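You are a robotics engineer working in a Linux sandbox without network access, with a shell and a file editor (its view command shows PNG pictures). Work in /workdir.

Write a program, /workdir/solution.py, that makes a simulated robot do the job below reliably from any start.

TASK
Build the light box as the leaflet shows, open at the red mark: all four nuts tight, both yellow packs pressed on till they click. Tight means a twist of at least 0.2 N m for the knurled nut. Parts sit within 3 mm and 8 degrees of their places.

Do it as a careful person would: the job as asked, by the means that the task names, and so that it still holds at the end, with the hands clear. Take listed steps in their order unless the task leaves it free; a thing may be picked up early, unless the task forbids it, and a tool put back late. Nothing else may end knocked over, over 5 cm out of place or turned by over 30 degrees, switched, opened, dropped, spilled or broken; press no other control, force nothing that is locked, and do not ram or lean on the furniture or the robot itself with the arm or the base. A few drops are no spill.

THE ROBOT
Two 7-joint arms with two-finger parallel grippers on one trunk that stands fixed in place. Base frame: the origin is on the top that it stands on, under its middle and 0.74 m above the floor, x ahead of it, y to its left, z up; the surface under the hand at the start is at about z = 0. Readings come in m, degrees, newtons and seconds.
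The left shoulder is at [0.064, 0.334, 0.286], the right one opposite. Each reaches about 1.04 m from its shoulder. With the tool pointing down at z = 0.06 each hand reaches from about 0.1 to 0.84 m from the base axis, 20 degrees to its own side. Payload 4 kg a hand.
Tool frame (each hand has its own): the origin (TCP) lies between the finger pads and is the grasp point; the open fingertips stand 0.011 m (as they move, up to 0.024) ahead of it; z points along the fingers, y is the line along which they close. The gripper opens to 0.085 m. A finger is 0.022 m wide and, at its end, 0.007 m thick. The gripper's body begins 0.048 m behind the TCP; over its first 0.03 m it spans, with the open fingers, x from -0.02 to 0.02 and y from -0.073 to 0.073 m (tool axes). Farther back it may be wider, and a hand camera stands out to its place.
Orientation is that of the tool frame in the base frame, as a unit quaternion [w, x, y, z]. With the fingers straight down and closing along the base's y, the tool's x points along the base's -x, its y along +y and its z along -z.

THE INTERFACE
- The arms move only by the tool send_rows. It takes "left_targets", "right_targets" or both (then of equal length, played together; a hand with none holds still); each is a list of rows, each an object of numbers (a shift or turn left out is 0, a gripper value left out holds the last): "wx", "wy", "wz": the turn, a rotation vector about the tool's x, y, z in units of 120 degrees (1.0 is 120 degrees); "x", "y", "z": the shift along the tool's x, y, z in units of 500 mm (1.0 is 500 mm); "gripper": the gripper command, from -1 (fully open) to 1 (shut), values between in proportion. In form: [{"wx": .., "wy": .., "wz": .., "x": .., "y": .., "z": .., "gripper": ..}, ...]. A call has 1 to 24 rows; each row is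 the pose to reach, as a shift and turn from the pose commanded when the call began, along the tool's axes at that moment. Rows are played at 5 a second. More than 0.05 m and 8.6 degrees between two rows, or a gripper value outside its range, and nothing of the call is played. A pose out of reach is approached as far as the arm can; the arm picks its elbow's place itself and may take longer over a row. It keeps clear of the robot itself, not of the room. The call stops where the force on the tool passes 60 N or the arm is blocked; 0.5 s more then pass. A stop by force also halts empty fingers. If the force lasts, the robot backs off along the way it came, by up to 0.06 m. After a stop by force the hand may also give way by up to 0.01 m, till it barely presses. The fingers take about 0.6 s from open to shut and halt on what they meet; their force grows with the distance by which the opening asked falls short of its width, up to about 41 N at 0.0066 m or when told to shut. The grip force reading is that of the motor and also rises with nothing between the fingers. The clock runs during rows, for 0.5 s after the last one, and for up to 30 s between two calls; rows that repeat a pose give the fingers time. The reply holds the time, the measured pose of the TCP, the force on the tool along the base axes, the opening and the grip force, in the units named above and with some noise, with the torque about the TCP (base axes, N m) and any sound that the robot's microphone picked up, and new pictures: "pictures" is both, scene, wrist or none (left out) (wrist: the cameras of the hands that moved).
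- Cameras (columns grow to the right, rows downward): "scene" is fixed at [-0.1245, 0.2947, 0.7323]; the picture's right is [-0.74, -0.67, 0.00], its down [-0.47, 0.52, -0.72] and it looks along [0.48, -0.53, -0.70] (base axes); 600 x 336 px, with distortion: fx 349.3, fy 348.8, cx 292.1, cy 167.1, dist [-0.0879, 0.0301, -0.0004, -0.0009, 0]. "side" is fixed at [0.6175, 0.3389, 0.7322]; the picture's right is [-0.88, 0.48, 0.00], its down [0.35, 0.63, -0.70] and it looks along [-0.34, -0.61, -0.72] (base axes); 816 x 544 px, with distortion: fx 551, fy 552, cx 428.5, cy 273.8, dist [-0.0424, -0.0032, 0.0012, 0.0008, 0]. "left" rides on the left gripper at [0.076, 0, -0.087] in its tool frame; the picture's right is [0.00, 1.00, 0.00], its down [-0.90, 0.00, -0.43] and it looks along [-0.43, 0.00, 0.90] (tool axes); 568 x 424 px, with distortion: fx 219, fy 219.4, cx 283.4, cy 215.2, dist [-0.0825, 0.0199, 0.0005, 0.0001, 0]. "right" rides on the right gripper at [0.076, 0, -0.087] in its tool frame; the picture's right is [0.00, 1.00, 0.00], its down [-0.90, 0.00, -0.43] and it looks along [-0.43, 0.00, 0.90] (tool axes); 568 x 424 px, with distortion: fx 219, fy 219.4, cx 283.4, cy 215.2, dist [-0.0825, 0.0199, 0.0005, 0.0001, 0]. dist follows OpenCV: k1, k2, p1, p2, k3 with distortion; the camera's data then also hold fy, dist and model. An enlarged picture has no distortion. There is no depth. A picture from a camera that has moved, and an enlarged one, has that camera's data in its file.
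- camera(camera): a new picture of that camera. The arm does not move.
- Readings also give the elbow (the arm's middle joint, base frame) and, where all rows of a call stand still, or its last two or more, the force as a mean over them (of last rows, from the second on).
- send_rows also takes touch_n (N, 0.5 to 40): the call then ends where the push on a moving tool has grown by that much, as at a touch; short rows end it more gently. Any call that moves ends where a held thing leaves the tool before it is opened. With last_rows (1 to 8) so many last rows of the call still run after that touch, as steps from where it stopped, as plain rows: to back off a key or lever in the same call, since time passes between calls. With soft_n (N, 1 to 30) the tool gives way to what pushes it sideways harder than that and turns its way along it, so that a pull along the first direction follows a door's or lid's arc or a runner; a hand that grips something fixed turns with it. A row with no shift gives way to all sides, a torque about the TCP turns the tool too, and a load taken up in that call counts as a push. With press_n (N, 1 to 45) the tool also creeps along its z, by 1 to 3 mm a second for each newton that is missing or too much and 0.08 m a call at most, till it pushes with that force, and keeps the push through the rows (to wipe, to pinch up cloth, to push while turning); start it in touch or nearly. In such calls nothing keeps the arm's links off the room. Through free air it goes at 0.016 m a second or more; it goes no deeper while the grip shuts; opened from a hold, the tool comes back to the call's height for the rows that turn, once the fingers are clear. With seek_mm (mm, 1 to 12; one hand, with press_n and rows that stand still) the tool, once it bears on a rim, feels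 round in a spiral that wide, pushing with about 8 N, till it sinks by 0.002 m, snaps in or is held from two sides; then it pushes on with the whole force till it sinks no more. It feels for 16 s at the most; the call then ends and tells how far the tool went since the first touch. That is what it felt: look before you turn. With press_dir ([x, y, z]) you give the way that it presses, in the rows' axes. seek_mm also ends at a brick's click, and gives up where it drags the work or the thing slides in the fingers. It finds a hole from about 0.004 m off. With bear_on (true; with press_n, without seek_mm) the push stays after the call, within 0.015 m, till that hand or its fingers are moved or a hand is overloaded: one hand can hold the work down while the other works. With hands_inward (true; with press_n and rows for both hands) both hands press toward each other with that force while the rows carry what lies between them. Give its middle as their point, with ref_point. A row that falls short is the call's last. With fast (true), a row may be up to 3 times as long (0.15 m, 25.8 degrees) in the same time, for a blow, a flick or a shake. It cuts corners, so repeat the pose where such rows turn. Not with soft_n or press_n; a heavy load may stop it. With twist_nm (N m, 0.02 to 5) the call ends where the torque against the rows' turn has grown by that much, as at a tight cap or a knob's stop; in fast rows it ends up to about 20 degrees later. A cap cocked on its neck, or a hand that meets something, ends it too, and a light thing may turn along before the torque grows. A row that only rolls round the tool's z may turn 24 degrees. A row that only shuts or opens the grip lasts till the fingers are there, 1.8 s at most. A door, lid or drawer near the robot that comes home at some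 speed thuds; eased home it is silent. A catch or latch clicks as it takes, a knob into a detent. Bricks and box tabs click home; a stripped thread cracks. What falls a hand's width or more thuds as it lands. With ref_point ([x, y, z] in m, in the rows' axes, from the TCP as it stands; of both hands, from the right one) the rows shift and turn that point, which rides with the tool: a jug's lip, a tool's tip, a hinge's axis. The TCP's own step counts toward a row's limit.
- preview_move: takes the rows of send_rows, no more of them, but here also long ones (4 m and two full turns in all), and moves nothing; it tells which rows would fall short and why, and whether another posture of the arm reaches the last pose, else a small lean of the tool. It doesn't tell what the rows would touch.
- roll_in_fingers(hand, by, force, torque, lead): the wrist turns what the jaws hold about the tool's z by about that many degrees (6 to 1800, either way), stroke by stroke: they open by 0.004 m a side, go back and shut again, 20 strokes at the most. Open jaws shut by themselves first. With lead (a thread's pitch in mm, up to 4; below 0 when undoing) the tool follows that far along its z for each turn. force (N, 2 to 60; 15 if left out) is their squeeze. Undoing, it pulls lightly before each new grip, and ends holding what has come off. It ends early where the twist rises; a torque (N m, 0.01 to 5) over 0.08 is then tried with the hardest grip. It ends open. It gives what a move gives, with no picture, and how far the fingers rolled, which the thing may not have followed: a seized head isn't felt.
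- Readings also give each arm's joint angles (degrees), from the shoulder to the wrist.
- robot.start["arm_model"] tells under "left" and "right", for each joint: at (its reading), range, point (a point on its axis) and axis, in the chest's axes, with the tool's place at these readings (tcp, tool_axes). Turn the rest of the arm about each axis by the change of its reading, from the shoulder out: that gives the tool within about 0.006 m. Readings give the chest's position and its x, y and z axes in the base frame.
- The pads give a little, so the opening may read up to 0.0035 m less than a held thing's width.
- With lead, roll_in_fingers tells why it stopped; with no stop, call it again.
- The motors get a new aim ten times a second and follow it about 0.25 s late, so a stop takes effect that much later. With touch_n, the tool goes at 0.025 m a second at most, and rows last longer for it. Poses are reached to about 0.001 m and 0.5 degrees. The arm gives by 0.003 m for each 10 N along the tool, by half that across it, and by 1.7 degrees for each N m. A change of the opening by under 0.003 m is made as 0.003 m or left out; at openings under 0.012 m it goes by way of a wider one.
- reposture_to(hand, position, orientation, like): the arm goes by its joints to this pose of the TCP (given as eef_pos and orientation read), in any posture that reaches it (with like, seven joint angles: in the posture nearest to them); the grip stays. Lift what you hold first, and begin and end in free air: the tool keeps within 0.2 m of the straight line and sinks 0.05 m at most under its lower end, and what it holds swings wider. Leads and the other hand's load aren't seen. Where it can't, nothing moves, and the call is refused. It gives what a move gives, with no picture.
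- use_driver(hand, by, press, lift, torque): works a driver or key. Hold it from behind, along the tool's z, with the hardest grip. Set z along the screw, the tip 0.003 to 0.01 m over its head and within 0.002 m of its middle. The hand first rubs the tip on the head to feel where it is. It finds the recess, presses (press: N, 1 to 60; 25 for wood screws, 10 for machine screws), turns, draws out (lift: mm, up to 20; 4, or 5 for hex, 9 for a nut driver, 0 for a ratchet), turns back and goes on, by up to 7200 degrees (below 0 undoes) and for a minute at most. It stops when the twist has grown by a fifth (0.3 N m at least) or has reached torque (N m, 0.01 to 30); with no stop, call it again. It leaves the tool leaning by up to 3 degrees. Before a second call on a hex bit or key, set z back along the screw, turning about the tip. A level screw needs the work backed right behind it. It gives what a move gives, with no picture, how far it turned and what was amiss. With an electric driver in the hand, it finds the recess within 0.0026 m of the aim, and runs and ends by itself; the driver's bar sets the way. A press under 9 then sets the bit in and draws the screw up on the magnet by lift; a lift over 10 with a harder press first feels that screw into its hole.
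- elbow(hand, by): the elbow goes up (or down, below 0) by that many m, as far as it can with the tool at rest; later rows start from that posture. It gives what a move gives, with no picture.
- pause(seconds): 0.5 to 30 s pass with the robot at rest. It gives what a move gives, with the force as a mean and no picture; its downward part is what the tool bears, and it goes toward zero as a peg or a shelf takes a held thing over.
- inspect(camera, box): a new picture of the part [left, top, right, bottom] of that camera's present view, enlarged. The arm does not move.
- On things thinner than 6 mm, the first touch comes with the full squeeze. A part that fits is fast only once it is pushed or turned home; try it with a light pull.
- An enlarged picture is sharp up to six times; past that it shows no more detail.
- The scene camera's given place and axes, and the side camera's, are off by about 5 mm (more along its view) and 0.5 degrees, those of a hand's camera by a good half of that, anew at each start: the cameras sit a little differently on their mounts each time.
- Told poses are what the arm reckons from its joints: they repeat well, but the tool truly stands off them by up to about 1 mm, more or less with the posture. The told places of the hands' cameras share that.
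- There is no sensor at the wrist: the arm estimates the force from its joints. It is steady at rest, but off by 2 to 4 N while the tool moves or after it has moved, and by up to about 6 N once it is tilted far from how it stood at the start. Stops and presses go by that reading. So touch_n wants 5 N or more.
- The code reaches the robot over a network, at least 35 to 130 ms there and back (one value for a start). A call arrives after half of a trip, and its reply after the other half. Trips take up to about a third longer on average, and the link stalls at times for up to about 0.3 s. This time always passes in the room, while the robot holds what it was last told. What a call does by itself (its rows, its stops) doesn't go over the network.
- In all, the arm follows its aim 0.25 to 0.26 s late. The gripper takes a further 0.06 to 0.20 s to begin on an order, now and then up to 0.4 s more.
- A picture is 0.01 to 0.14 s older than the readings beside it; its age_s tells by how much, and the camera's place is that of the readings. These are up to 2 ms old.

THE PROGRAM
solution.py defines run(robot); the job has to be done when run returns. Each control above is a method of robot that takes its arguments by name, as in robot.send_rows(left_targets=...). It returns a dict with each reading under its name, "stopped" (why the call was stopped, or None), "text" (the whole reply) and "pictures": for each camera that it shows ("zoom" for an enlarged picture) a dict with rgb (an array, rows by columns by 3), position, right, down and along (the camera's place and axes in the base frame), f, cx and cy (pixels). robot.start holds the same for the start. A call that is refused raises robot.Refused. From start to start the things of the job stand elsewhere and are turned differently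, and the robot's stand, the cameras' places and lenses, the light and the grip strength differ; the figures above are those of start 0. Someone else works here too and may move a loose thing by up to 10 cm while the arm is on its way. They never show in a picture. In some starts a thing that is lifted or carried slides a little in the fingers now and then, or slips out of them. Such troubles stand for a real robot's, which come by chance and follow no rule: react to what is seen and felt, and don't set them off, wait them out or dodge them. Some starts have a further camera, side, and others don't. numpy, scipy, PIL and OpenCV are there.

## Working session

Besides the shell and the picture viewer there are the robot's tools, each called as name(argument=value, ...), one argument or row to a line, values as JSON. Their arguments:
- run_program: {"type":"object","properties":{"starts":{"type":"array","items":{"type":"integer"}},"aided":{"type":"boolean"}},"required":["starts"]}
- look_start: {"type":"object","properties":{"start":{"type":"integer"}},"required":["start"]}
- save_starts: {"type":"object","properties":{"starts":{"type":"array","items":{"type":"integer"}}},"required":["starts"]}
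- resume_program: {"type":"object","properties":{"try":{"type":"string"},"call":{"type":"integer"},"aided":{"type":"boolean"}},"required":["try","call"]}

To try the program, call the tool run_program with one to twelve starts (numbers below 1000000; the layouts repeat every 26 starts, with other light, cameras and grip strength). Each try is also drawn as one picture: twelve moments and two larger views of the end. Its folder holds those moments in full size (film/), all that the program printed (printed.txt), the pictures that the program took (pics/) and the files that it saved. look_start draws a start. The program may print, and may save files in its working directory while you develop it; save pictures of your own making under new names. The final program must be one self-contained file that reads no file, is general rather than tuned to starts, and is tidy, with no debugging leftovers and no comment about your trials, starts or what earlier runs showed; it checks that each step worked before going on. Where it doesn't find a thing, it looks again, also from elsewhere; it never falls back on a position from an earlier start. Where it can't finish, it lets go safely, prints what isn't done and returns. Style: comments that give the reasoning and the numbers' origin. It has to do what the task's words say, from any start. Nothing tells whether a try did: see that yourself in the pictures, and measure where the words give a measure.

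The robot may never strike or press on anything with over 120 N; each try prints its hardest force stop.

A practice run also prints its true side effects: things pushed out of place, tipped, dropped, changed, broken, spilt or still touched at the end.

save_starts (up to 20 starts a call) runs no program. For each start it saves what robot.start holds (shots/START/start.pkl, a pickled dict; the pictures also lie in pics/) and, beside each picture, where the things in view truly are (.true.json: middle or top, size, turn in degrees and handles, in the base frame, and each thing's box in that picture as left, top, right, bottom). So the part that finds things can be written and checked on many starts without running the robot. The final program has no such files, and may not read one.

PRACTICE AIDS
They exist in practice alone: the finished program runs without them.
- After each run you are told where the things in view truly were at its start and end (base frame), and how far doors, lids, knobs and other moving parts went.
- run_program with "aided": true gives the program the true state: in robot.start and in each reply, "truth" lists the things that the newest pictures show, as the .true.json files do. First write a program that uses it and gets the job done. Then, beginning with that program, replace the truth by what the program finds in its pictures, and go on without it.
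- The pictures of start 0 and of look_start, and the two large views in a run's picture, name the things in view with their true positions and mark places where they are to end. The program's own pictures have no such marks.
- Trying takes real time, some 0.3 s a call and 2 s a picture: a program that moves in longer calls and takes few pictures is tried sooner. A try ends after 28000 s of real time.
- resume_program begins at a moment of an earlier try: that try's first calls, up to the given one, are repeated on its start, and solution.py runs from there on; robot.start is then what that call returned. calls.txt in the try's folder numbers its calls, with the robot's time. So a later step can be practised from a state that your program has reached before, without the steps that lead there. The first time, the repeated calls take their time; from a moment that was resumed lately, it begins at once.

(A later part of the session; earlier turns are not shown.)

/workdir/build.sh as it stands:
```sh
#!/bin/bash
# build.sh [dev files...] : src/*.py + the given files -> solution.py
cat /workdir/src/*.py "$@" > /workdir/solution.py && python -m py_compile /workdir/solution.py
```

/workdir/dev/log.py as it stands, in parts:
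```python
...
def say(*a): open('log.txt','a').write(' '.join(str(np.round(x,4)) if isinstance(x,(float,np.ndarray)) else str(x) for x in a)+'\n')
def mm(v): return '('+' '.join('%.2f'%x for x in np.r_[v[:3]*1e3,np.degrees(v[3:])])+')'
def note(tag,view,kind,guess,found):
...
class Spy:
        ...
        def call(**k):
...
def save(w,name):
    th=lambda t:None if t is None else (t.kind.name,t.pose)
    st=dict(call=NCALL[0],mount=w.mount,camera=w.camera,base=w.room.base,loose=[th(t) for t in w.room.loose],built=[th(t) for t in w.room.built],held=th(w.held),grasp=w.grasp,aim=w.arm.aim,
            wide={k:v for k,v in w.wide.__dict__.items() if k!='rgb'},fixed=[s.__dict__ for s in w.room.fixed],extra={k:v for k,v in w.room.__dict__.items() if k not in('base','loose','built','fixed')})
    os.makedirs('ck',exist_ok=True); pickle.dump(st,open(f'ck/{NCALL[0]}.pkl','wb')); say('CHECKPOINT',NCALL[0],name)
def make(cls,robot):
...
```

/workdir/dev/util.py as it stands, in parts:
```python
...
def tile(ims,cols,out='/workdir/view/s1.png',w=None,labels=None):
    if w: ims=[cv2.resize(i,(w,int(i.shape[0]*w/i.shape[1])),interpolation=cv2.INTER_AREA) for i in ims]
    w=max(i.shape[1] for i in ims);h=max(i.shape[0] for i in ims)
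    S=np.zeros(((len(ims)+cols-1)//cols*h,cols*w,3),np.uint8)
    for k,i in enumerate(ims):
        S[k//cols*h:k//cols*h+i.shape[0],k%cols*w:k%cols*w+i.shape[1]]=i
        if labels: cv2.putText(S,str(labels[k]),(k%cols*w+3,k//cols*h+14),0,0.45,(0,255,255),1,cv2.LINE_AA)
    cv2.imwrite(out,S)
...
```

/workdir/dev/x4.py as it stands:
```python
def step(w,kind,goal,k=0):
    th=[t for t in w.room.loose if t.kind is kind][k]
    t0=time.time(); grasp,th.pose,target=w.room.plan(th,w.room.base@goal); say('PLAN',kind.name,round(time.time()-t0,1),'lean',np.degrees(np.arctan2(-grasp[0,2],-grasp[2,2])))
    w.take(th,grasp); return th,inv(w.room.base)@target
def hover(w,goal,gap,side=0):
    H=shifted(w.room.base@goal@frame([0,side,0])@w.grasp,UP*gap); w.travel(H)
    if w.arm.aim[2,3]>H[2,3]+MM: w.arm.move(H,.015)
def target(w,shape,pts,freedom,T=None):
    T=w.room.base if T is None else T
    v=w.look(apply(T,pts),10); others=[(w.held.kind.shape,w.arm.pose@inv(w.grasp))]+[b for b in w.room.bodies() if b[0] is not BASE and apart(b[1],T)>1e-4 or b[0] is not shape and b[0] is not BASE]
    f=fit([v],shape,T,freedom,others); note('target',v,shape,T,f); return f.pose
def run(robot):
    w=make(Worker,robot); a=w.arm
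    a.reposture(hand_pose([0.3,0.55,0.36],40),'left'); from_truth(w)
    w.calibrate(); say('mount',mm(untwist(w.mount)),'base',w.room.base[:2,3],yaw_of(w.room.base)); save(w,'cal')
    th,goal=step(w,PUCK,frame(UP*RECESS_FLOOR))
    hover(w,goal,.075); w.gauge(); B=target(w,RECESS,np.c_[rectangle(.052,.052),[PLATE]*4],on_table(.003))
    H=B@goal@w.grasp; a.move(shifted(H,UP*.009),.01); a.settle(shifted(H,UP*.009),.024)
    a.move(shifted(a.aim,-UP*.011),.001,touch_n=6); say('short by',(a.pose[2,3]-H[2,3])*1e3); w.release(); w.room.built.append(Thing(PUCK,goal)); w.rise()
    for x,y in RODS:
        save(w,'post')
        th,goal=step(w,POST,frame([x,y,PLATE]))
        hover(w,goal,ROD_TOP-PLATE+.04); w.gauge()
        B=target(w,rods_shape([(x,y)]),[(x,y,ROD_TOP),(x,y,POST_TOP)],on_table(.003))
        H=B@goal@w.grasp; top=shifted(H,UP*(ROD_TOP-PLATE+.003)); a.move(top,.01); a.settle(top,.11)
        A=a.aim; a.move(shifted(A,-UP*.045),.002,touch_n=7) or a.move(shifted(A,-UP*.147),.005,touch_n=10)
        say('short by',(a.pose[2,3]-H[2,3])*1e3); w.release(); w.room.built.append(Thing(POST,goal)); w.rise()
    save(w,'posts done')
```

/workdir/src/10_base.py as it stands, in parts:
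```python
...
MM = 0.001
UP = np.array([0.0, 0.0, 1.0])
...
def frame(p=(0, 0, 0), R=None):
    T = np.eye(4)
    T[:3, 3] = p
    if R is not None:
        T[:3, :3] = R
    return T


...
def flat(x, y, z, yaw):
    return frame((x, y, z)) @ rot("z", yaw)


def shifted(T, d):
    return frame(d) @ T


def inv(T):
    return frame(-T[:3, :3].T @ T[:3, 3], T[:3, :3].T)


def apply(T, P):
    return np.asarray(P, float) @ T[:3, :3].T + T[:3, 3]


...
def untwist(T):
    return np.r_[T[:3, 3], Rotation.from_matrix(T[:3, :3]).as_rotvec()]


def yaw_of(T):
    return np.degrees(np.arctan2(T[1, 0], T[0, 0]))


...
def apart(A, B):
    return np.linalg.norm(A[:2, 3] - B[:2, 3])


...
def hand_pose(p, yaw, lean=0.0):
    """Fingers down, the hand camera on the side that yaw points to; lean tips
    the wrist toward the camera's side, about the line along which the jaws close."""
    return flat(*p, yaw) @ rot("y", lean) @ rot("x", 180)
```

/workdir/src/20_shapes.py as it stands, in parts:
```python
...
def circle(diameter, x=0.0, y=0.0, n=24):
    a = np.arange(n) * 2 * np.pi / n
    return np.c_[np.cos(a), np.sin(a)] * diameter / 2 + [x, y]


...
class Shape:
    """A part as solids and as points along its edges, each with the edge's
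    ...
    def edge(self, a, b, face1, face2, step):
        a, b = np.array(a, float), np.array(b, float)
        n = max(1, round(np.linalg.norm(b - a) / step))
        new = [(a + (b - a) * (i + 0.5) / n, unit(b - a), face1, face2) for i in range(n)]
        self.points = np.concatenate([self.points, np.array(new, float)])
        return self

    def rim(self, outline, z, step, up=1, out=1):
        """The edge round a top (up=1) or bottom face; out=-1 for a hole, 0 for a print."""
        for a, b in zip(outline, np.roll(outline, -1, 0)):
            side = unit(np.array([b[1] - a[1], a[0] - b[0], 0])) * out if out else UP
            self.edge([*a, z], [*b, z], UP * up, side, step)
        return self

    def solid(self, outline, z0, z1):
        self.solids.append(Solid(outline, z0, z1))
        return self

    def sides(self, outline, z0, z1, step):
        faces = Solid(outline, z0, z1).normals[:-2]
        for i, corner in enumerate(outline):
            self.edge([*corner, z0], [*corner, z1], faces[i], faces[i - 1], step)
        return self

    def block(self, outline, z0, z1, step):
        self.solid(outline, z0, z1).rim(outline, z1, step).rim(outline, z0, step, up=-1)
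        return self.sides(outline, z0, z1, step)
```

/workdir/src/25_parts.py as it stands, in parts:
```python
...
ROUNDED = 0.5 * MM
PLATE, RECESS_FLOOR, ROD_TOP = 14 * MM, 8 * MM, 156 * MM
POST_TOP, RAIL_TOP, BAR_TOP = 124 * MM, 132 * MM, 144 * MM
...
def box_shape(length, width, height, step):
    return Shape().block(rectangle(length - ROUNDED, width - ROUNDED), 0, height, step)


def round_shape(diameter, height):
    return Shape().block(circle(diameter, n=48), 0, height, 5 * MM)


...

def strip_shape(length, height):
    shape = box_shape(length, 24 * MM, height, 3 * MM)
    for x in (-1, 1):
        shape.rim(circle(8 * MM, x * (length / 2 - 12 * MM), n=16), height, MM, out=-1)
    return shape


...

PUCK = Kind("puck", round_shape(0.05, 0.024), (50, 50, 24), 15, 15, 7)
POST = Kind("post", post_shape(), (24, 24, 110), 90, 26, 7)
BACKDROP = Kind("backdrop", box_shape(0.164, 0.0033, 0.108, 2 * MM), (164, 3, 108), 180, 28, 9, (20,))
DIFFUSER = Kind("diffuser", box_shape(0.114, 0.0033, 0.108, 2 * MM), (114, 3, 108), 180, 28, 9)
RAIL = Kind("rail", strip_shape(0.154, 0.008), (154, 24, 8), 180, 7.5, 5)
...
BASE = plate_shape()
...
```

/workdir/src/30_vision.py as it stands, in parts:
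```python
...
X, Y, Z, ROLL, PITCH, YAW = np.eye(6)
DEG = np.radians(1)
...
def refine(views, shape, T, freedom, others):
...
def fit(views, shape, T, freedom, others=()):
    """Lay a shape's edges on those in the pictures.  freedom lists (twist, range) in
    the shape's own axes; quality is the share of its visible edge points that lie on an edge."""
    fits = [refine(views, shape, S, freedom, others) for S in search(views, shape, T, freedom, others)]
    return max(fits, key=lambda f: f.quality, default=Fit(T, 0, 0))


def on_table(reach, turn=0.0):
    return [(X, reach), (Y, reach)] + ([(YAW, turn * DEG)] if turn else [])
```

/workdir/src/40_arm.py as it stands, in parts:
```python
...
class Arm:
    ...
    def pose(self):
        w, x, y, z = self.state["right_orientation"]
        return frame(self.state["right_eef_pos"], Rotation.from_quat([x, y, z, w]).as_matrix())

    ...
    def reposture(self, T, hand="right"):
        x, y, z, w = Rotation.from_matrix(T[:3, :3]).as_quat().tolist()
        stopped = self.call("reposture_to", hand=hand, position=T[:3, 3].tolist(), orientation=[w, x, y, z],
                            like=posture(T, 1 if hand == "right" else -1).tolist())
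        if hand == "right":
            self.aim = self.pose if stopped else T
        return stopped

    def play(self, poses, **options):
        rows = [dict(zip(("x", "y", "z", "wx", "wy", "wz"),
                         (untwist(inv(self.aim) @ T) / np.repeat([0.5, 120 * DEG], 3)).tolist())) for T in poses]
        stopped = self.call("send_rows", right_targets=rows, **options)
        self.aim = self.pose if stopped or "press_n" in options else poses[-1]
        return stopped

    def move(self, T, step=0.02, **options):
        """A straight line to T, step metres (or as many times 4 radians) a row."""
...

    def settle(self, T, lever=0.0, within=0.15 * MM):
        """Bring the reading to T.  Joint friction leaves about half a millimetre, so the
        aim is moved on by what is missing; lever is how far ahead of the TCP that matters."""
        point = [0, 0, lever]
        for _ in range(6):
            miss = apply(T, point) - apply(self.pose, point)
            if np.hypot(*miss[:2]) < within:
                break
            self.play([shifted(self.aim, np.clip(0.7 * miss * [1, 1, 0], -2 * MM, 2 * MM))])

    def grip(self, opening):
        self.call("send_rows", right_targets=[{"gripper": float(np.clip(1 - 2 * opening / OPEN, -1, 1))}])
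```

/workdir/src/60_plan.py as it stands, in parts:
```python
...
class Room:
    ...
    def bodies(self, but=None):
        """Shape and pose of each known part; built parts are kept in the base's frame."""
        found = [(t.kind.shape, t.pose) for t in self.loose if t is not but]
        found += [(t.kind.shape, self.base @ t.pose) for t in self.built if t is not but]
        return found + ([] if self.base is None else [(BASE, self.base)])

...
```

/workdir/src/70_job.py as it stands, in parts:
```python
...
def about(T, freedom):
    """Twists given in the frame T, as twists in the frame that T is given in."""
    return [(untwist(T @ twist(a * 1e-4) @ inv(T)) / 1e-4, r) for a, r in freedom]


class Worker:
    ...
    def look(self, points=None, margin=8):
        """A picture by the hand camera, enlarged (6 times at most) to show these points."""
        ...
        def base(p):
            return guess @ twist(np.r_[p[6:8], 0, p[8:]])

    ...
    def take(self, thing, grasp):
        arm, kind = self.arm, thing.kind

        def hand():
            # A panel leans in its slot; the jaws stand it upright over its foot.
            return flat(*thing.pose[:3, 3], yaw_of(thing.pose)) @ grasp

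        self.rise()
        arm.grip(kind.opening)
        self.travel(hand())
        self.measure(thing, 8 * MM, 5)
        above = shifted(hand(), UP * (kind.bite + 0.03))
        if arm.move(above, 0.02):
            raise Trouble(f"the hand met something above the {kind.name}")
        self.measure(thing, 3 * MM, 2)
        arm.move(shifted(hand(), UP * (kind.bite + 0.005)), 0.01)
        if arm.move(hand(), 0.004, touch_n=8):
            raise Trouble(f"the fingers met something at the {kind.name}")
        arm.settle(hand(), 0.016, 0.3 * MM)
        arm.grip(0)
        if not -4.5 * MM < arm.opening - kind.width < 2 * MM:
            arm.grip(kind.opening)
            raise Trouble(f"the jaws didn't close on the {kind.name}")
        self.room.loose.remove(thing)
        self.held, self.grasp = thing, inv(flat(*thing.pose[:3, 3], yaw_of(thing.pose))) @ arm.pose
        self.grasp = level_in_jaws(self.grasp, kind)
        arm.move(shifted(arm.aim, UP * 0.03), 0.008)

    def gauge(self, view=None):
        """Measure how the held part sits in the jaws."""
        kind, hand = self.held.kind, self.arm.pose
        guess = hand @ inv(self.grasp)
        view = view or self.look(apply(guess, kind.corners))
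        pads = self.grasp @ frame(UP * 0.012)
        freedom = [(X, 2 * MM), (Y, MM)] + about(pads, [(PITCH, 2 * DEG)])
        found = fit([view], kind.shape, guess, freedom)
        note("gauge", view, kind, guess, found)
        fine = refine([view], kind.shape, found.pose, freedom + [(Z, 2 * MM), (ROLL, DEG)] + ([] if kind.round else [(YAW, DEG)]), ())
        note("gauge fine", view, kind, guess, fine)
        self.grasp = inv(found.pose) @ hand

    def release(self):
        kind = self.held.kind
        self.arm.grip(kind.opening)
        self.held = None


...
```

```bash
cd /workdir && cut -c1-200 runs/011_start9/log.txt | sed -n '6,200p' | grep -v "send 1  t\|repo" | head -110
```

```text
mount (-0.23 -0.31 -1.36 -0.13 0.32 0.16) base [ 0.415  -0.0417] -90.1777
CHECKPOINT 9 cal
PLAN puck 1.0 lean -0.0
  FIT 0 measure puck q 0.89 n 76 (-0.30 -0.48 0.00 0.00 0.00 0.00)
13 send 8  t 40.9 p 506.9 -387.2 75.2 F [-0.3, 1.5, -0.8] T [-0.24, -0.12, 0.08] w 64.0 0.0  
  FIT 1 measure puck q 0.50 n 76 (0.42 -0.32 0.00 0.00 0.00 0.00)
15 send 3  t 42.2 p 507.8 -387.5 50.0 F [-0.5, 1.7, -1.9] T [-0.48, -0.05, 0.04] w 64.0 0.1  
16 send 5 {'touch_n': 8} t 43.9 p 507.1 -387.4 29.9 F [-0.1, 0.4, -1.6] T [-0.23, -0.07, 0.0] w 64.0 0.1  
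19 send 4  t 47.9 p 508.4 -387.6 60.0 F [-0.1, 2.2, -1.8] T [-0.44, 0.0, 0.09] w 49.6 42.3  
20 send 6  t 49.9 p 508.0 -387.5 225.8 F [0.1, 0.3, -2.0] T [-0.15, 0.12, 0.1] w 49.6 41.4  
22 send 8  t 56.0 p 415.3 -41.7 113.5 F [-0.1, 1.2, -0.5] T [-0.39, 0.02, 0.1] w 49.6 41.5  
  FIT 2 gauge puck q 0.69 n 61 (-1.65 -0.22 -0.01 0.00 2.01 0.00)
  FIT 3 gauge fine puck q 0.74 n 61 (-1.44 -0.23 0.59 0.03 2.16 -0.00)
  FIT 4 target  q 0.94 n 31 (0.20 0.08 0.00 0.00 0.00 0.00)
25 send 7  t 58.2 p 414.8 -41.3 46.6 F [-0.6, 1.1, -1.7] T [-0.46, -0.3, -0.03] w 49.6 41.6  
32 send 11 {'touch_n': 6} t 65.3 p 415.5 -41.5 42.7 F [-0.5, 0.7, 0.0] T [-0.32, 0.02, 0.06] w 49.6 41.4 stopped in row 8 (right hand): the force on the tool changed by as much as was asked; the comma
short by 4.3623
34 send 6  t 68.3 p 414.8 -41.8 220.3 F [-0.5, -0.3, -1.1] T [-0.14, -0.2, 0.08] w 64.4 0.0  
CHECKPOINT 34 post
PLAN post 0.2 lean -0.0
  FIT 5 measure post q 0.98 n 170 (-0.51 -0.24 0.00 0.00 0.00 0.33)
38 send 3  t 76.1 p 470.8 -183.5 173.7 F [0.7, -0.3, -0.3] T [-0.04, -0.01, 0.06] w 38.5 0.1  
  FIT 6 measure post q 0.91 n 140 (-0.05 0.33 0.00 0.00 0.00 0.15)
40 send 3  t 77.5 p 471.1 -183.7 148.6 F [-0.4, 1.3, -0.1] T [-0.4, -0.27, -0.06] w 38.5 0.1  
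41 send 8 {'touch_n': 8} t 79.7 p 470.6 -183.3 117.8 F [0.1, 1.4, -0.6] T [-0.31, -0.18, 0.01] w 38.5 0.1  
46 send 4  t 84.7 p 470.8 -183.2 148.0 F [0.5, 0.7, -2.5] T [-0.54, -0.05, 0.12] w 24.1 41.8  
47 send 6  t 86.5 p 470.6 -183.8 302.9 F [0.5, 0.6, -2.4] T [-0.25, -0.04, 0.05] w 24.1 42.1  
  FIT 7 gauge post q 0.68 n 166 (-0.04 -0.16 0.00 -0.00 0.47 -0.00)
  FIT 8 gauge fine post q 0.92 n 156 (-0.75 -0.12 -2.29 0.11 -0.23 -0.03)
  FIT 9 target  q 0.95 n 58 (1.16 0.24 0.00 0.00 0.00 0.00)
51 send 4  t 90.9 p 350.2 46.8 266.4 F [0.7, 1.2, -1.8] T [-0.25, 0.07, 0.17] w 24.1 42.3  
58 send 23 {'touch_n': 7} t 100.8 p 349.7 47.0 220.9 F [0.6, 1.9, -1.7] T [-0.46, 0.07, 0.11] w 24.1 41.0  
59 send 21 {'touch_n': 10} t 105.6 p 350.1 48.0 123.0 F [1.5, 4.1, 4.3] T [-0.5, 0.15, -0.04] w 24.1 41.7  
short by 1.4038
61 send 4  t 108.9 p 349.4 46.7 218.9 F [-0.5, 1.6, -0.9] T [-0.33, -0.06, -0.04] w 38.5 0.1  
CHECKPOINT 61 post
PLAN post 0.1 lean -0.0
  FIT 10 measure post q 0.84 n 168 (0.07 -0.23 0.00 0.00 0.00 0.32)
65 send 3  t 114.2 p 476.3 -253.4 173.7 F [0.2, 1.4, -0.5] T [-0.23, -0.11, 0.13] w 38.5 0.1  
  FIT 11 measure post q 0.81 n 140 (0.11 -0.30 0.00 0.00 0.00 -0.30)
67 send 3  t 115.5 p 475.8 -253.2 148.6 F [0.1, 1.2, -1.5] T [-0.4, -0.05, 0.08] w 38.5 0.1  
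68 send 8 {'touch_n': 8} t 117.7 p 476.1 -253.1 117.4 F [0.2, 1.4, -1.9] T [-0.31, -0.17, 0.0] w 38.5 0.1  
74 send 4  t 123.6 p 476.1 -253.9 148.3 F [-0.3, 1.1, -2.4] T [-0.17, -0.05, -0.24] w 24.1 41.9  
75 send 6  t 125.4 p 476.0 -253.9 302.9 F [-0.3, 1.0, -2.9] T [-0.21, -0.3, -0.05] w 24.1 42.0  
  FIT 12 gauge post q 0.86 n 156 (-0.30 -0.11 0.00 0.00 0.08 -0.00)
  FIT 13 gauge fine post q 0.99 n 156 (-0.64 -0.09 -1.08 0.04 -0.18 0.16)
  FIT 14 target  q 1.00 n 76 (0.19 -0.14 0.00 0.00 0.00 0.00)
79 send 4  t 129.3 p 349.6 -131.8 266.5 F [-0.5, 1.8, -0.8] T [-0.35, -0.13, 0.05] w 24.1 41.4  
86 send 23 {'touch_n': 7} t 139.3 p 349.6 -131.4 221.5 F [-0.2, 1.4, -1.3] T [-0.46, -0.02, 0.15] w 24.1 42.0  
87 send 21 {'touch_n': 10} t 144.1 p 350.0 -131.5 121.9 F [-0.7, 1.5, 5.6] T [-0.54, 0.12, 0.22] w 24.1 42.6  
short by 0.2997
89 send 4  t 147.3 p 349.0 -131.4 219.1 F [1.2, 0.9, -1.0] T [-0.12, 0.06, 0.11] w 38.5 0.0  
CHECKPOINT 89 post
PLAN post 0.1 lean 6.0
  FIT 15 measure post q 0.88 n 156 (-0.16 -0.39 0.00 0.00 0.00 0.97)
93 send 3  t 151.3 p 408.3 -188.0 175.4 F [1.1, 1.3, -1.2] T [-0.42, 0.02, 0.14] w 38.5 0.0  
  FIT 16 measure post q 0.87 n 136 (0.30 0.01 0.00 0.00 0.00 -0.74)
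95 send 3  t 152.7 p 408.4 -188.0 149.6 F [1.0, 2.2, 0.2] T [-0.37, 0.1, 0.14] w 38.5 0.1  
96 send 8 {'touch_n': 8} t 154.9 p 408.8 -188.0 118.6 F [0.6, 2.0, 0.0] T [-0.29, 0.02, 0.1] w 38.5 0.0  
98 send 4  t 157.5 p 408.8 -188.3 149.4 F [1.6, 2.0, -1.8] T [-0.57, 0.11, -0.05] w 24.1 42.1  
99 send 6  t 159.3 p 409.2 -188.6 304.2 F [-1.0, 1.0, -2.6] T [-0.2, -0.19, 0.08] w 24.1 42.1  
  FIT 17 gauge post q 0.62 n 162 (3.05 0.17 0.00 0.00 -0.99 0.00)
  FIT 18 gauge fine post q 0.96 n 158 (-0.58 -0.13 -1.99 -0.01 -0.20 0.46)
  FIT 19 target  q 1.00 n 58 (0.38 -0.26 0.00 0.00 0.00 0.00)
103 send 4  t 162.6 p 480.0 -132.1 267.0 F [0.6, 2.1, -2.4] T [-0.65, 0.23, 0.13] w 24.1 41.2  
110 send 23 {'touch_n': 7} t 168.8 p 479.5 -133.3 266.1 F [0.0, 2.2, -1.0] T [-0.6, 0.09, 0.0] w 24.1 42.0 stopped in row 4 (right hand): the force on the tool changed by as much as was asked; the com
short by 143.4952
CHECKPOINT 111 post
PLAN post 0.1 lean -0.0
  FIT 20 measure post q 0.83 n 172 (-0.50 -0.51 0.00 0.00 0.00 -0.90)
115 send 3  t 174.4 p 412.0 -258.6 173.3 F [0.3, 2.1, -1.2] T [-0.3, -0.09, 0.1] w 38.5 0.0  
  FIT 21 measure post q 0.90 n 140 (0.13 0.16 0.00 0.00 0.00 0.80)
117 send 3  t 175.8 p 412.9 -258.5 148.8 F [-0.3, 1.3, -0.2] T [-0.32, -0.09, -0.04] w 38.5 0.1  
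118 send 8 {'touch_n': 8} t 178.0 p 412.5 -258.1 117.8 F [-0.1, 0.9, -0.6] T [-0.37, -0.04, 0.01] w 38.5 0.1  
124 send 4  t 183.8 p 413.4 -258.6 147.6 F [0.3, 1.8, -2.3] T [-0.31, -0.03, -0.11] w 24.1 41.5  
125 send 6  t 185.7 p 412.8 -258.7 303.4 F [-0.1, 1.5, -1.8] T [-0.45, -0.01, 0.06] w 24.1 42.0  
  FIT 22 gauge post q 0.83 n 156 (-0.82 -0.23 -0.01 0.00 0.18 0.00)
  FIT 23 gauge fine post q 0.93 n 156 (-1.17 -0.24 -1.09 0.01 -0.08 0.03)
  FIT 24 target  q 1.00 n 72 (0.11 -0.20 0.00 0.00 0.00 0.00)
129 send 4  t 190.2 p 480.4 48.1 266.8 F [0.8, 1.6, -1.5] T [-0.36, 0.0, 0.24] w 24.1 41.7  
136 send 23 {'touch_n': 7} t 200.3 p 481.1 48.0 222.1 F [-0.5, 1.5, -1.4] T [-0.41, 0.37, 0.06] w 24.1 41.8  
137 send 21 {'touch_n': 10} t 205.1 p 480.6 47.9 122.0 F [-0.3, 0.1, 2.7] T [-0.24, 0.24, -0.02] w 24.1 41.7  
short by -0.1073
139 send 4  t 207.9 p 480.4 47.7 219.3 F [1.4, 2.1, -1.7] T [-0.37, 0.01, 0.05] w 38.5 0.0  
CHECKPOINT 139 posts done
```

View /workdir/runs/011_start9/film.png

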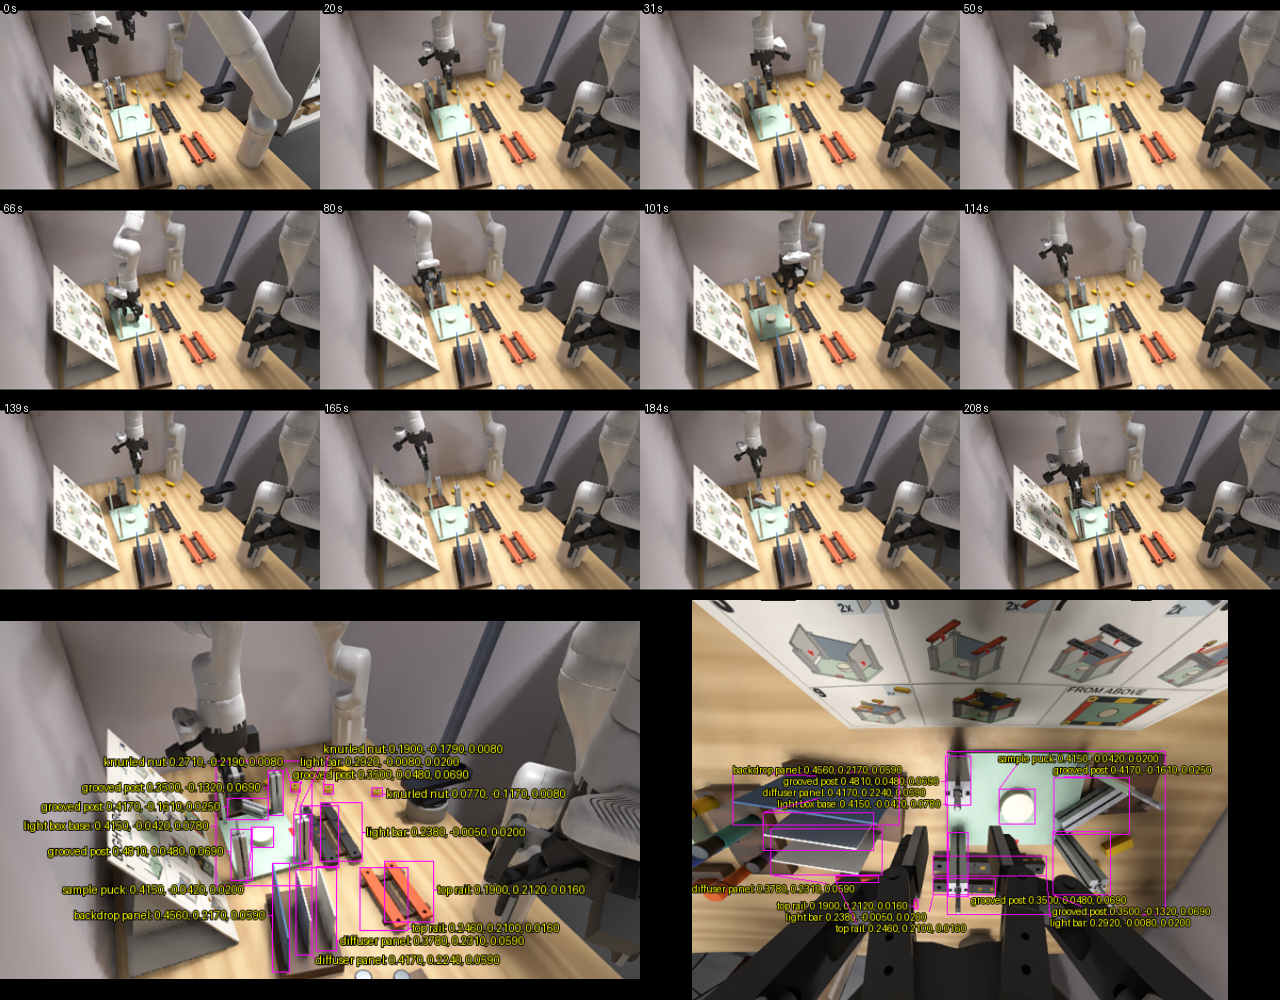

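```bash
cd /workdir && cat > dev/fits.py <<'E'
exec(open('/workdir/dev/util.py').read())
d=glob.glob(f'/workdir/runs/*{sys.argv[1]}*')[0] if not sys.argv[1].startswith('runs') else sys.argv[1]
ims=[cv2.imread(f'{d}/fits/{int(n):03d}.jpg') for n in sys.argv[2:]]
tile(ims,3 if len(ims)!=4 else 2,w=568 if len(ims)<=4 else 500)
E
python dev/fits.py 011_start9 1 3 4 8 9 18; grep -E "^(2[5-9]|3[01]|5[1-7]|79|8[0-5]|10[3-9]) " runs/011_start9/log.txt | cut -c1-60
```

```text
25 send 7  t 58.2 p 414.8 -41.3 46.6 F [-0.6, 1.1, -1.7] T [
26 send 1  t 59.0 p 416.2 -41.9 46.8 F [-0.9, 1.0, -0.7] T [
27 send 1  t 59.8 p 416.0 -41.9 46.6 F [-0.8, 0.9, -0.8] T [
28 send 1  t 60.6 p 415.0 -41.4 47.8 F [-0.4, 0.9, -1.2] T [
29 send 1  t 61.4 p 415.0 -41.4 47.6 F [-0.4, 0.9, -1.3] T [
30 send 1  t 62.2 p 415.0 -41.4 47.7 F [-0.4, 1.1, -1.4] T [
31 send 1  t 63.1 p 415.8 -41.7 47.3 F [0.6, 1.7, -1.6] T [-
51 send 4  t 90.9 p 350.2 46.8 266.4 F [0.7, 1.2, -1.8] T [-
52 send 1  t 91.7 p 350.2 46.9 266.7 F [0.7, 1.4, -1.8] T [-
53 send 1  t 92.5 p 350.2 46.9 266.7 F [0.7, 1.4, -1.8] T [-
54 send 1  t 93.3 p 350.2 46.9 266.6 F [0.6, 1.3, -1.8] T [-
55 send 1  t 94.0 p 348.9 47.2 266.1 F [0.6, 1.4, -1.6] T [-
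56 send 1  t 94.8 p 350.3 46.7 267.3 F [0.9, 0.0, -3.3] T [-
57 send 1  t 95.7 p 350.0 46.8 266.9 F [0.8, 0.2, -3.3] T [-
79 send 4  t 129.3 p 349.6 -131.8 266.5 F [-0.5, 1.8, -0.8] 
80 send 1  t 130.1 p 349.6 -131.8 267.0 F [-0.4, 2.0, -0.8] 
81 send 1  t 130.9 p 349.6 -131.8 266.9 F [-0.4, 1.8, -0.8] 
82 send 1  t 131.7 p 350.0 -130.6 266.5 F [-0.1, 1.8, -2.6] 
83 send 1  t 132.5 p 348.8 -131.3 266.6 F [0.4, 1.2, -1.1] T
84 send 1  t 133.3 p 349.2 -131.2 266.7 F [0.5, 0.5, -1.5] T
85 send 1  t 134.1 p 349.2 -131.2 266.8 F [0.4, 0.4, -1.4] T
103 send 4  t 162.6 p 480.0 -132.1 267.0 F [0.6, 2.1, -2.4] 
104 send 1  t 163.3 p 479.5 -133.3 268.2 F [1.4, 1.8, -0.7] 
105 send 1  t 164.2 p 479.5 -133.1 267.8 F [1.3, 1.8, -0.7] 
106 send 1  t 164.9 p 479.5 -133.1 267.8 F [1.5, 2.0, -0.7] 
107 send 1  t 165.8 p 479.8 -132.1 267.3 F [0.8, 1.8, -0.4] 
108 send 1  t 166.6 p 480.6 -133.8 268.0 F [-0.6, 2.3, -1.3]
109 send 1  t 167.3 p 479.7 -133.3 267.7 F [0.6, 2.3, -1.9] 
```

View /workdir/view/s1.png

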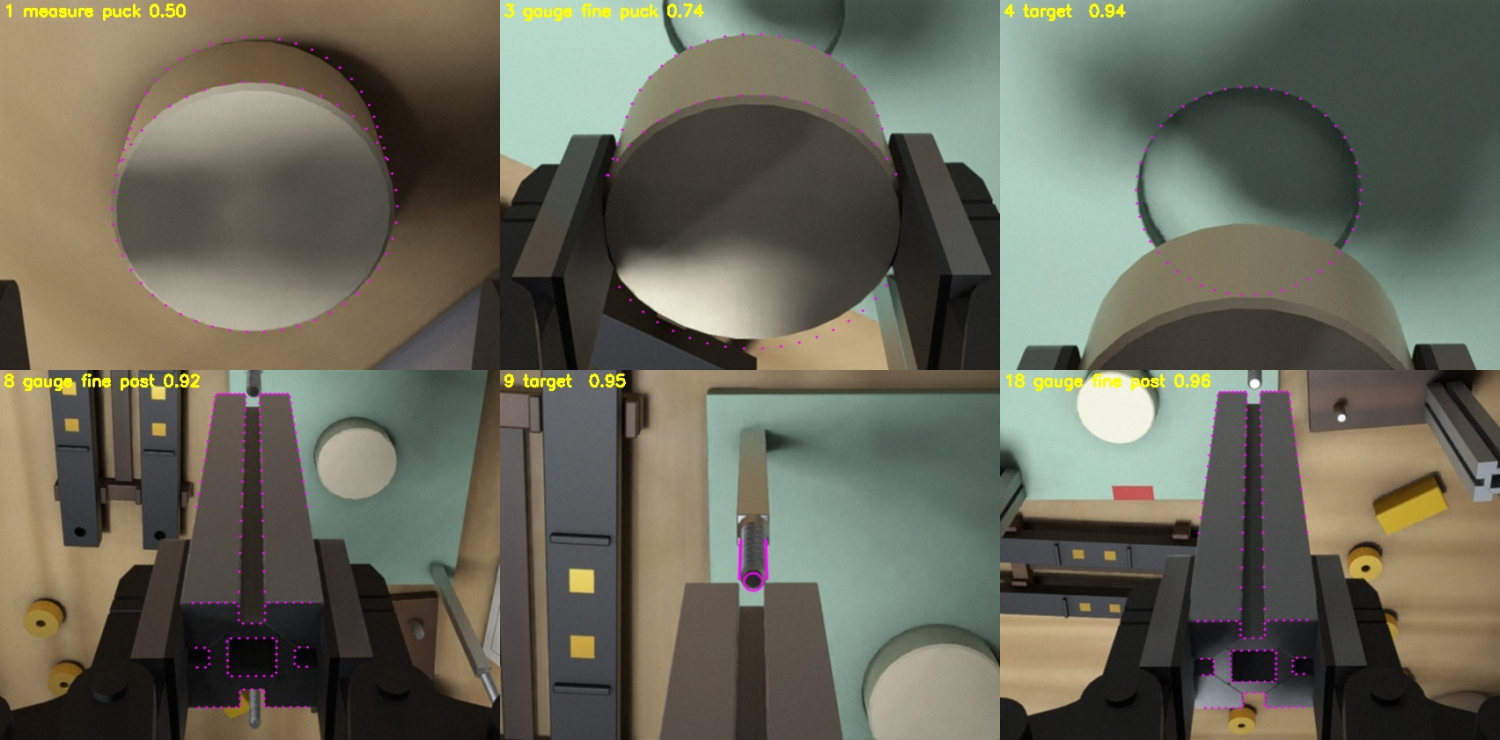

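```bash
cd /workdir && cat > resume.sh <<'E'
#!/bin/bash
# resume.sh RUNDIR CALL devfiles...
python - "$1" "$2" > /tmp/resume.py <<'P'
import sys,base64,zlib
print("\nRESUME=%r"%base64.b64encode(zlib.compress(open(f'/workdir/runs/{sys.argv[1]}/ck/{sys.argv[2]}.pkl','rb').read())).decode())
P
shift; shift
/workdir/build.sh /tmp/resume.py "$@"
E
chmod +x resume.sh
cat > dev/x5.py <<'E'
def run(robot):
    w=make(Worker,robot); a=w.arm
    out=open('pos.txt','w')
    def err(T): return (apply(a.pose,[0,0,.1])-apply(T,[0,0,.1]))*1e3
    def pr(tag,T): out.write(tag+' '+' '.join('%.2f'%x for x in err(T))+' | '+' '.join('%.2f'%x for x in (a.pose[:3,3]-T[:3,3])*1e3)+'\n'); out.flush()
    rng=np.random.default_rng(0)
    T=hand_pose([.48,-.33,.24],0); a.reposture(T); pr('start',T)
    for k in range(3): a.call('pause',seconds=1); pr('pause',T)
    for ax in (0,1):
        for d in list(np.arange(1,11)*.2)+list(np.arange(9,-1,-1)*.2):
            a.play([shifted(T,np.eye(3)[ax]*d*MM)]); pr('stair%d %.1f'%(ax,d),T)
    for mode in ('plain','dither','dither2','slow'):
      for k in range(6):
        T=hand_pose([.42+rng.uniform(-.08,.08),-.2+rng.uniform(-.1,.1),.22],rng.uniform(-90,90)); a.reposture(shifted(T,UP*.04)); a.move(T,.01)
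        if mode=='dither': a.play([shifted(T,np.array([np.cos(i*2*np.pi/4),np.sin(i*2*np.pi/4),0])*2.0*MM*(1-i/23)) for i in range(24)])
        if mode=='dither2': a.play([shifted(T,np.array([np.cos(i*2*np.pi/6),np.sin(i*2*np.pi/6),0])*1.5*MM*(1-i/23)) for i in range(24)])
        pr(mode,T)
        if mode=='slow':
          for j in range(3):
            T=shifted(T,-UP*.002); a.move(T,.001); pr('   down',T)
E
./resume.sh 011_start9 9 dev/log.py dev/x5.py
```

```text
(no output)
```

resume_program(
  try="011_start9",
  call=9,
  aided=true,
)

```text
start 9: the program ran to its end; ended at 316 s after 124 calls; force stops 0; side effects: none; picture: runs/012_start9/film.png
truly, at the start (base frame, m): light box base middle [0.415, -0.042, 0.078], turned -90.0 degrees; grooved post middle [0.471, -0.183, 0.065], turned -86.0 degrees; grooved post middle [0.476, -0.253, 0.065], turned -86.0 degrees; grooved post middle [0.407, -0.188, 0.065], turned -86.0 degrees; grooved post middle [0.413, -0.258, 0.065], turned -86.0 degrees; diffuser panel middle [0.378, 0.231, 0.059], turned -100.0 degrees; diffuser panel middle [0.417, 0.224, 0.059], turned -100.0 degrees; backdrop panel middle [0.456, 0.217, 0.059], turned -100.0 degrees; sample puck middle [0.507, -0.387, 0.012], turned -165.0 degrees; top rail middle [0.19, 0.212, 0.016], turned -92.0 degrees; light bar middle [0.238, -0.005, 0.02], turned -94.0 degrees; top rail middle [0.246, 0.21, 0.016], turned -92.0 degrees; light bar middle [0.292, -0.008, 0.02], turned -94.0 degrees; knurled nut middle [0.19, -0.179, 0.008], turned -151.0 degrees; knurled nut middle [0.077, -0.117, 0.008], turned 176.0 degrees; knurled nut middle [0.271, -0.219, 0.008], turned -174.0 degrees
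truly, at the end (base frame, m): light box base middle [0.415, -0.042, 0.078], turned -90.0 degrees; grooved post middle [0.471, -0.183, 0.065], turned -86.0 degrees; grooved post middle [0.476, -0.253, 0.065], turned -86.0 degrees; grooved post middle [0.407, -0.188, 0.065], turned -86.0 degrees; grooved post middle [0.413, -0.258, 0.065], turned -86.0 degrees; diffuser panel middle [0.378, 0.231, 0.059], turned -100.0 degrees; diffuser panel middle [0.417, 0.224, 0.059], turned -100.0 degrees; backdrop panel middle [0.456, 0.217, 0.059], turned -100.0 degrees; sample puck middle [0.507, -0.387, 0.012], turned -165.0 degrees; top rail middle [0.19, 0.212, 0.016], turned -92.0 degrees; light bar middle [0.238, -0.005, 0.02], turned -94.0 degrees; top rail middle [0.246, 0.21, 0.016], turned -92.0 degrees; light bar middle [0.292, -0.008, 0.02], turned -94.0 degrees; knurled nut middle [0.19, -0.179, 0.008], turned -151.0 degrees; knurled nut middle [0.077, -0.117, 0.008], turned 176.0 degrees; knurled nut middle [0.271, -0.219, 0.008], turned -174.0 degrees
```

```bash
cd /workdir && pr -2 -t -w 130 runs/012_start9/pos.txt
```

```text
start -0.20 -0.30 0.00 | 0.00 -0.30 0.00			 stair1 0.0 0.20 0.00 -0.40 | 0.40 0.00 -0.40
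pause -0.30 -0.20 0.00 | -0.10 -0.20 0.00			 plain 0.09 0.24 -0.10 | 0.09 0.24 -0.10
pause -0.30 -0.20 0.00 | -0.10 -0.20 0.00			 plain 0.12 -0.33 0.20 | -0.24 0.15 0.20
pause -0.30 -0.20 0.00 | -0.10 -0.20 0.00			 plain 0.44 0.00 -0.40 | 0.44 0.00 -0.40
stair0 0.2 -0.30 -0.20 0.00 | -0.10 -0.20 0.00			 plain 0.07 -0.07 -0.50 | -0.21 -0.07 -0.50
stair0 0.4 -0.30 -0.20 0.00 | -0.10 -0.20 0.00			 plain -0.10 -0.07 -0.50 | 0.02 0.18 -0.50
stair0 0.6 0.30 -0.30 -0.20 | 0.50 -0.30 -0.20			 plain 0.10 0.06 -0.20 | 0.10 0.06 -0.20
stair0 0.8 0.10 -0.10 0.00 | 0.30 -0.10 0.00			 dither 0.19 0.03 0.00 | 0.05 0.16 0.00
stair0 1.0 0.10 -0.10 -0.10 | 0.30 -0.10 -0.10			 dither -0.09 -0.61 -0.40 | -0.19 -0.22 -0.40
stair0 1.2 1.30 -0.60 0.00 | 1.50 -0.60 0.00			 dither 0.56 0.30 -0.10 | 0.14 0.16 -0.10
stair0 1.4 1.20 -0.50 -0.10 | 1.40 -0.50 -0.10			 dither 0.22 -0.65 -0.20 | 0.37 -0.41 -0.20
stair0 1.6 1.50 0.40 -0.20 | 1.70 0.40 -0.20			 dither 0.12 -0.12 0.40 | -0.15 -0.18 0.40
stair0 1.8 1.40 0.30 -0.30 | 1.60 0.30 -0.30			 dither -0.24 0.53 -0.20 | -0.24 0.53 -0.20
stair0 2.0 1.50 0.30 -0.20 | 1.70 0.30 -0.20			 dither2 -0.09 -0.02 0.20 | 0.07 0.10 0.20
stair0 1.8 1.50 0.30 -0.20 | 1.70 0.30 -0.20			 dither2 0.41 0.29 -0.10 | 0.35 0.09 -0.10
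stair0 1.6 1.50 0.30 -0.20 | 1.70 0.30 -0.20			 dither2 0.14 -0.21 -0.20 | 0.01 0.22 -0.20
stair0 1.4 1.50 0.30 -0.20 | 1.70 0.30 -0.20			 dither2 -0.20 0.23 -0.10 | -0.04 0.47 -0.10
stair0 1.2 1.50 0.30 -0.20 | 1.70 0.30 -0.20			 dither2 0.26 -0.53 -0.40 | 0.26 -0.53 -0.40
stair0 1.0 1.50 0.30 -0.20 | 1.70 0.30 -0.20			 dither2 0.28 0.23 -0.30 | 0.00 0.20 -0.30
stair0 0.8 0.30 -0.30 -0.30 | 0.50 -0.30 -0.30			 slow 0.24 0.16 0.00 | 0.42 -0.06 0.00
stair0 0.6 0.40 -0.20 -0.30 | 0.60 -0.20 -0.30			    down -0.26 0.26 0.00 | -0.08 0.04 0.00
stair0 0.4 0.40 -0.20 -0.30 | 0.60 -0.20 -0.30			    down -0.16 0.36 -0.10 | 0.02 0.14 -0.10
stair0 0.2 0.40 -0.20 -0.30 | 0.60 -0.20 -0.30			    down -0.26 0.26 -0.40 | -0.08 0.04 -0.40
stair0 0.0 0.40 -0.20 -0.30 | 0.60 -0.20 -0.30			 slow 0.17 0.49 -0.50 | -0.11 0.47 -0.50
stair1 0.2 0.40 -0.20 -0.30 | 0.60 -0.20 -0.30			    down -0.13 0.29 -0.30 | -0.41 0.27 -0.30
stair1 0.4 0.40 -0.20 -0.30 | 0.60 -0.20 -0.30			    down -0.03 0.39 -0.20 | -0.31 0.37 -0.20
stair1 0.6 -0.20 1.20 -0.50 | 0.00 1.20 -0.50			    down 0.07 0.49 -0.50 | -0.21 0.47 -0.50
stair1 0.8 -0.20 1.00 -0.30 | 0.00 1.00 -0.30			 slow 0.13 -0.32 -0.20 | 0.17 -0.60 -0.20
stair1 1.0 -0.20 1.00 -0.40 | 0.00 1.00 -0.40			    down -0.57 0.28 -0.40 | -0.53 -0.00 -0.40
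stair1 1.2 -0.20 1.00 -0.40 | 0.00 1.00 -0.40			    down -0.17 0.58 0.20 | -0.13 0.30 0.20
stair1 1.4 -0.20 1.00 -0.40 | 0.00 1.00 -0.40			    down -0.37 0.28 -0.10 | -0.33 -0.00 -0.10
stair1 1.6 -0.20 1.00 -0.40 | 0.00 1.00 -0.40			 slow -0.34 0.15 -0.30 | 0.05 0.26 -0.30
stair1 1.8 0.00 2.20 -0.40 | 0.20 2.20 -0.40			    down -0.34 -0.05 -0.20 | 0.05 0.06 -0.20
stair1 2.0 -0.10 2.10 -0.50 | 0.10 2.10 -0.50			    down -0.34 0.05 -0.30 | 0.05 0.16 -0.30
stair1 1.8 0.00 2.10 -0.40 | 0.20 2.10 -0.40			    down -0.44 -0.25 -0.50 | -0.05 -0.14 -0.50
stair1 1.6 0.00 2.10 -0.40 | 0.20 2.10 -0.40			 slow 0.13 -0.20 -0.30 | -0.22 0.08 -0.30
stair1 1.4 -0.50 1.00 -0.40 | -0.30 1.00 -0.40			    down 0.23 -0.20 0.00 | -0.12 0.08 0.00
stair1 1.2 -0.50 1.10 -0.20 | -0.30 1.10 -0.20			    down 0.13 -0.40 -0.10 | -0.22 -0.12 -0.10
stair1 1.0 -0.50 1.10 -0.30 | -0.30 1.10 -0.30			    down 0.23 0.10 -0.10 | -0.12 0.38 -0.10
stair1 0.8 -0.50 1.10 -0.30 | -0.30 1.10 -0.30			 slow -0.25 0.06 0.10 | -0.28 -0.22 0.10
stair1 0.6 -0.50 1.10 -0.20 | -0.30 1.10 -0.20			    down -0.02 0.30 -0.30 | -0.18 0.18 -0.30
stair1 0.4 -0.50 1.10 -0.30 | -0.30 1.10 -0.30			    down 0.08 0.40 -0.40 | -0.08 0.28 -0.40
stair1 0.2 0.20 -0.10 -0.40 | 0.40 -0.10 -0.40			    down 0.08 0.20 0.50 | -0.08 0.08 0.50
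```

```bash
cd /workdir
python - <<'E'
s=open('src/40_arm.py').read()
a=s.index('    def settle('); b=s.index('    def grip(')
s=s[:a]+s[b:]
open('src/40_arm.py','w').write(s)
s=open('src/25_parts.py').read()
s=s.replace('''def round_shape(diameter, height):
    return Shape().block(circle(diameter, n=48), 0, height, 5 * MM)
''','''def round_shape(diameter, height, chamfer=0.0):
    side = circle(diameter, n=48)
    shape = Shape().solid(side, 0, height - chamfer).sides(side, chamfer, height - chamfer, 2 * MM)
    return shape.rim(circle(diameter - 2 * chamfer, n=48), height, 5 * MM).rim(side, chamfer, 5 * MM, up=-1)
''').replace('round_shape(0.05, 0.024)','round_shape(0.05, 0.024, MM)')
s=s.replace('''def strip_shape(''','''def panel_shape(length, height=108 * MM):
    """Seen edge on, a panel shows its length only by its short edges, so these get more points."""
    shape = box_shape(length, 3.3 * MM, height, 3 * MM)
    for x in (-1, 1):
        for z, up in ((0, -UP), (height, UP)):
            end = x * (length - ROUNDED) / 2
            shape.edge([end, -MM, z], [end, MM, z], up, [x, 0, 0], 0.25 * MM)
    return shape


def strip_shape(''').replace('box_shape(0.164, 0.0033, 0.108, 2 * MM)','panel_shape(0.164)').replace('box_shape(0.114, 0.0033, 0.108, 2 * MM)','panel_shape(0.114)')
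open('src/25_parts.py','w').write(s)
s=open('src/70_job.py').read()
s=s.replace("        arm.settle(hand(), 0.016, 0.3 * MM)\n","")
a=s.index('    def gauge('); b=s.index('    def release(')
s=s[:a]+'''    def gauge(self):
        """Measure how the held part sits in the jaws."""
        kind, hand = self.held.kind, self.arm.pose
        guess = hand @ inv(self.grasp)
        view = self.look(apply(guess, kind.corners))
        level = [(X, 2 * MM), (Y, MM)]
        slid = level + [(Z, 4 * MM)] + about(self.grasp @ frame(UP * 0.012), [(PITCH, 2 * DEG)])
        askew = [(ROLL, DEG)] + ([] if kind.round else [(YAW, DEG)])
        plain = refine([view], kind.shape, fit([view], kind.shape, guess, level).pose, level + askew, ())
        free = refine([view], kind.shape, fit([view], kind.shape, guess, slid).pose, slid + askew, ())
        note("gauge", view, kind, guess, plain)
        note("gauge free", view, kind, guess, free)
        found = free if free.quality > plain.quality + 0.04 else plain
        self.grasp = inv(found.pose) @ hand

'''+s[b:]
open('src/70_job.py','w').write(s)
s=open('dev/x4.py').read()
open('dev/steps.py','w').write(s[:s.index('def run')].replace("others=[(w.held.kind.shape,w.arm.pose@inv(w.grasp))]+[b for b in w.room.bodies() if b[0] is not BASE and apart(b[1],T)>1e-4 or b[0] is not shape and b[0] is not BASE]","others=[(w.held.kind.shape,w.arm.pose@inv(w.grasp))]+list(others)").replace("T=None):","T=None,others=()):"))
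open('dev/x4.py','w').write(s[s.index('def run'):].replace("; a.settle(shifted(H,UP*.009),.024)","").replace("; a.settle(top,.11)","")+'''
    th,goal=step(w,DIFFUSER,flat(.09,0,PLATE,90)); say(goal); save(w,'diffuser held')
''')
E
cat > dev/x6.py <<'E'
def posts_for(w,goal,L):
    out=[]
    for s in (1,-1):
        p=apply(goal,[s*(L/2+.008),0,0]); T=w.room.base@flat(*p,yaw_of(goal))
        S=target(w,POST.shape,POST.corners[1::2],on_table(.002,3),T,[(BASE,w.room.base)]); out.append(apply(S,[-s*.0095,0,.11]))
    d=out[0]-out[1]; say('gap',np.linalg.norm(d)*1e3+2*1.9-L*1e3)
    return flat(*((out[0]+out[1])/2)[:2],POST_TOP,np.degrees(np.arctan2(d[1],d[0])))
def panel_test(w,goal):
    a=w.arm;L=w.held.kind.length
    hover(w,goal,POST_TOP-PLATE+.04,.045); w.gauge(); S=posts_for(w,goal,L)
    a.move(shifted(S@w.grasp,UP*.04),.01); S2=posts_for(w,goal,L); say('direct vs side',mm(untwist(inv(S)@S2)))
    for dx,dy in ((0,0),(0,.5),(0,-.5),(0,1),(0,-1),(0,1.5),(0,-1.5),(.5,0),(-.5,0),(1,0),(-1,0),(1.5,0),(-1.5,0)):
        H=S@frame([dx*MM,dy*MM,0])@w.grasp
        a.move(shifted(H,UP*.004),.01); e=untwist(inv(S)@a.pose@inv(w.grasp))
        st=a.move(shifted(H,-UP*.006),.001,touch_n=5); say('TRY',dx,dy,'start',mm(e),'end',mm(untwist(inv(S)@a.pose@inv(w.grasp))),a.force,bool(st))
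        a.move(shifted(H,UP*.015),.005)
        if st: w.gauge()
E
cat >> dev/x4.py <<'E'
    panel_test(w,goal)
E
./build.sh dev/log.py dev/steps.py dev/x6.py dev/x4.py
```

```text
(no output)
```

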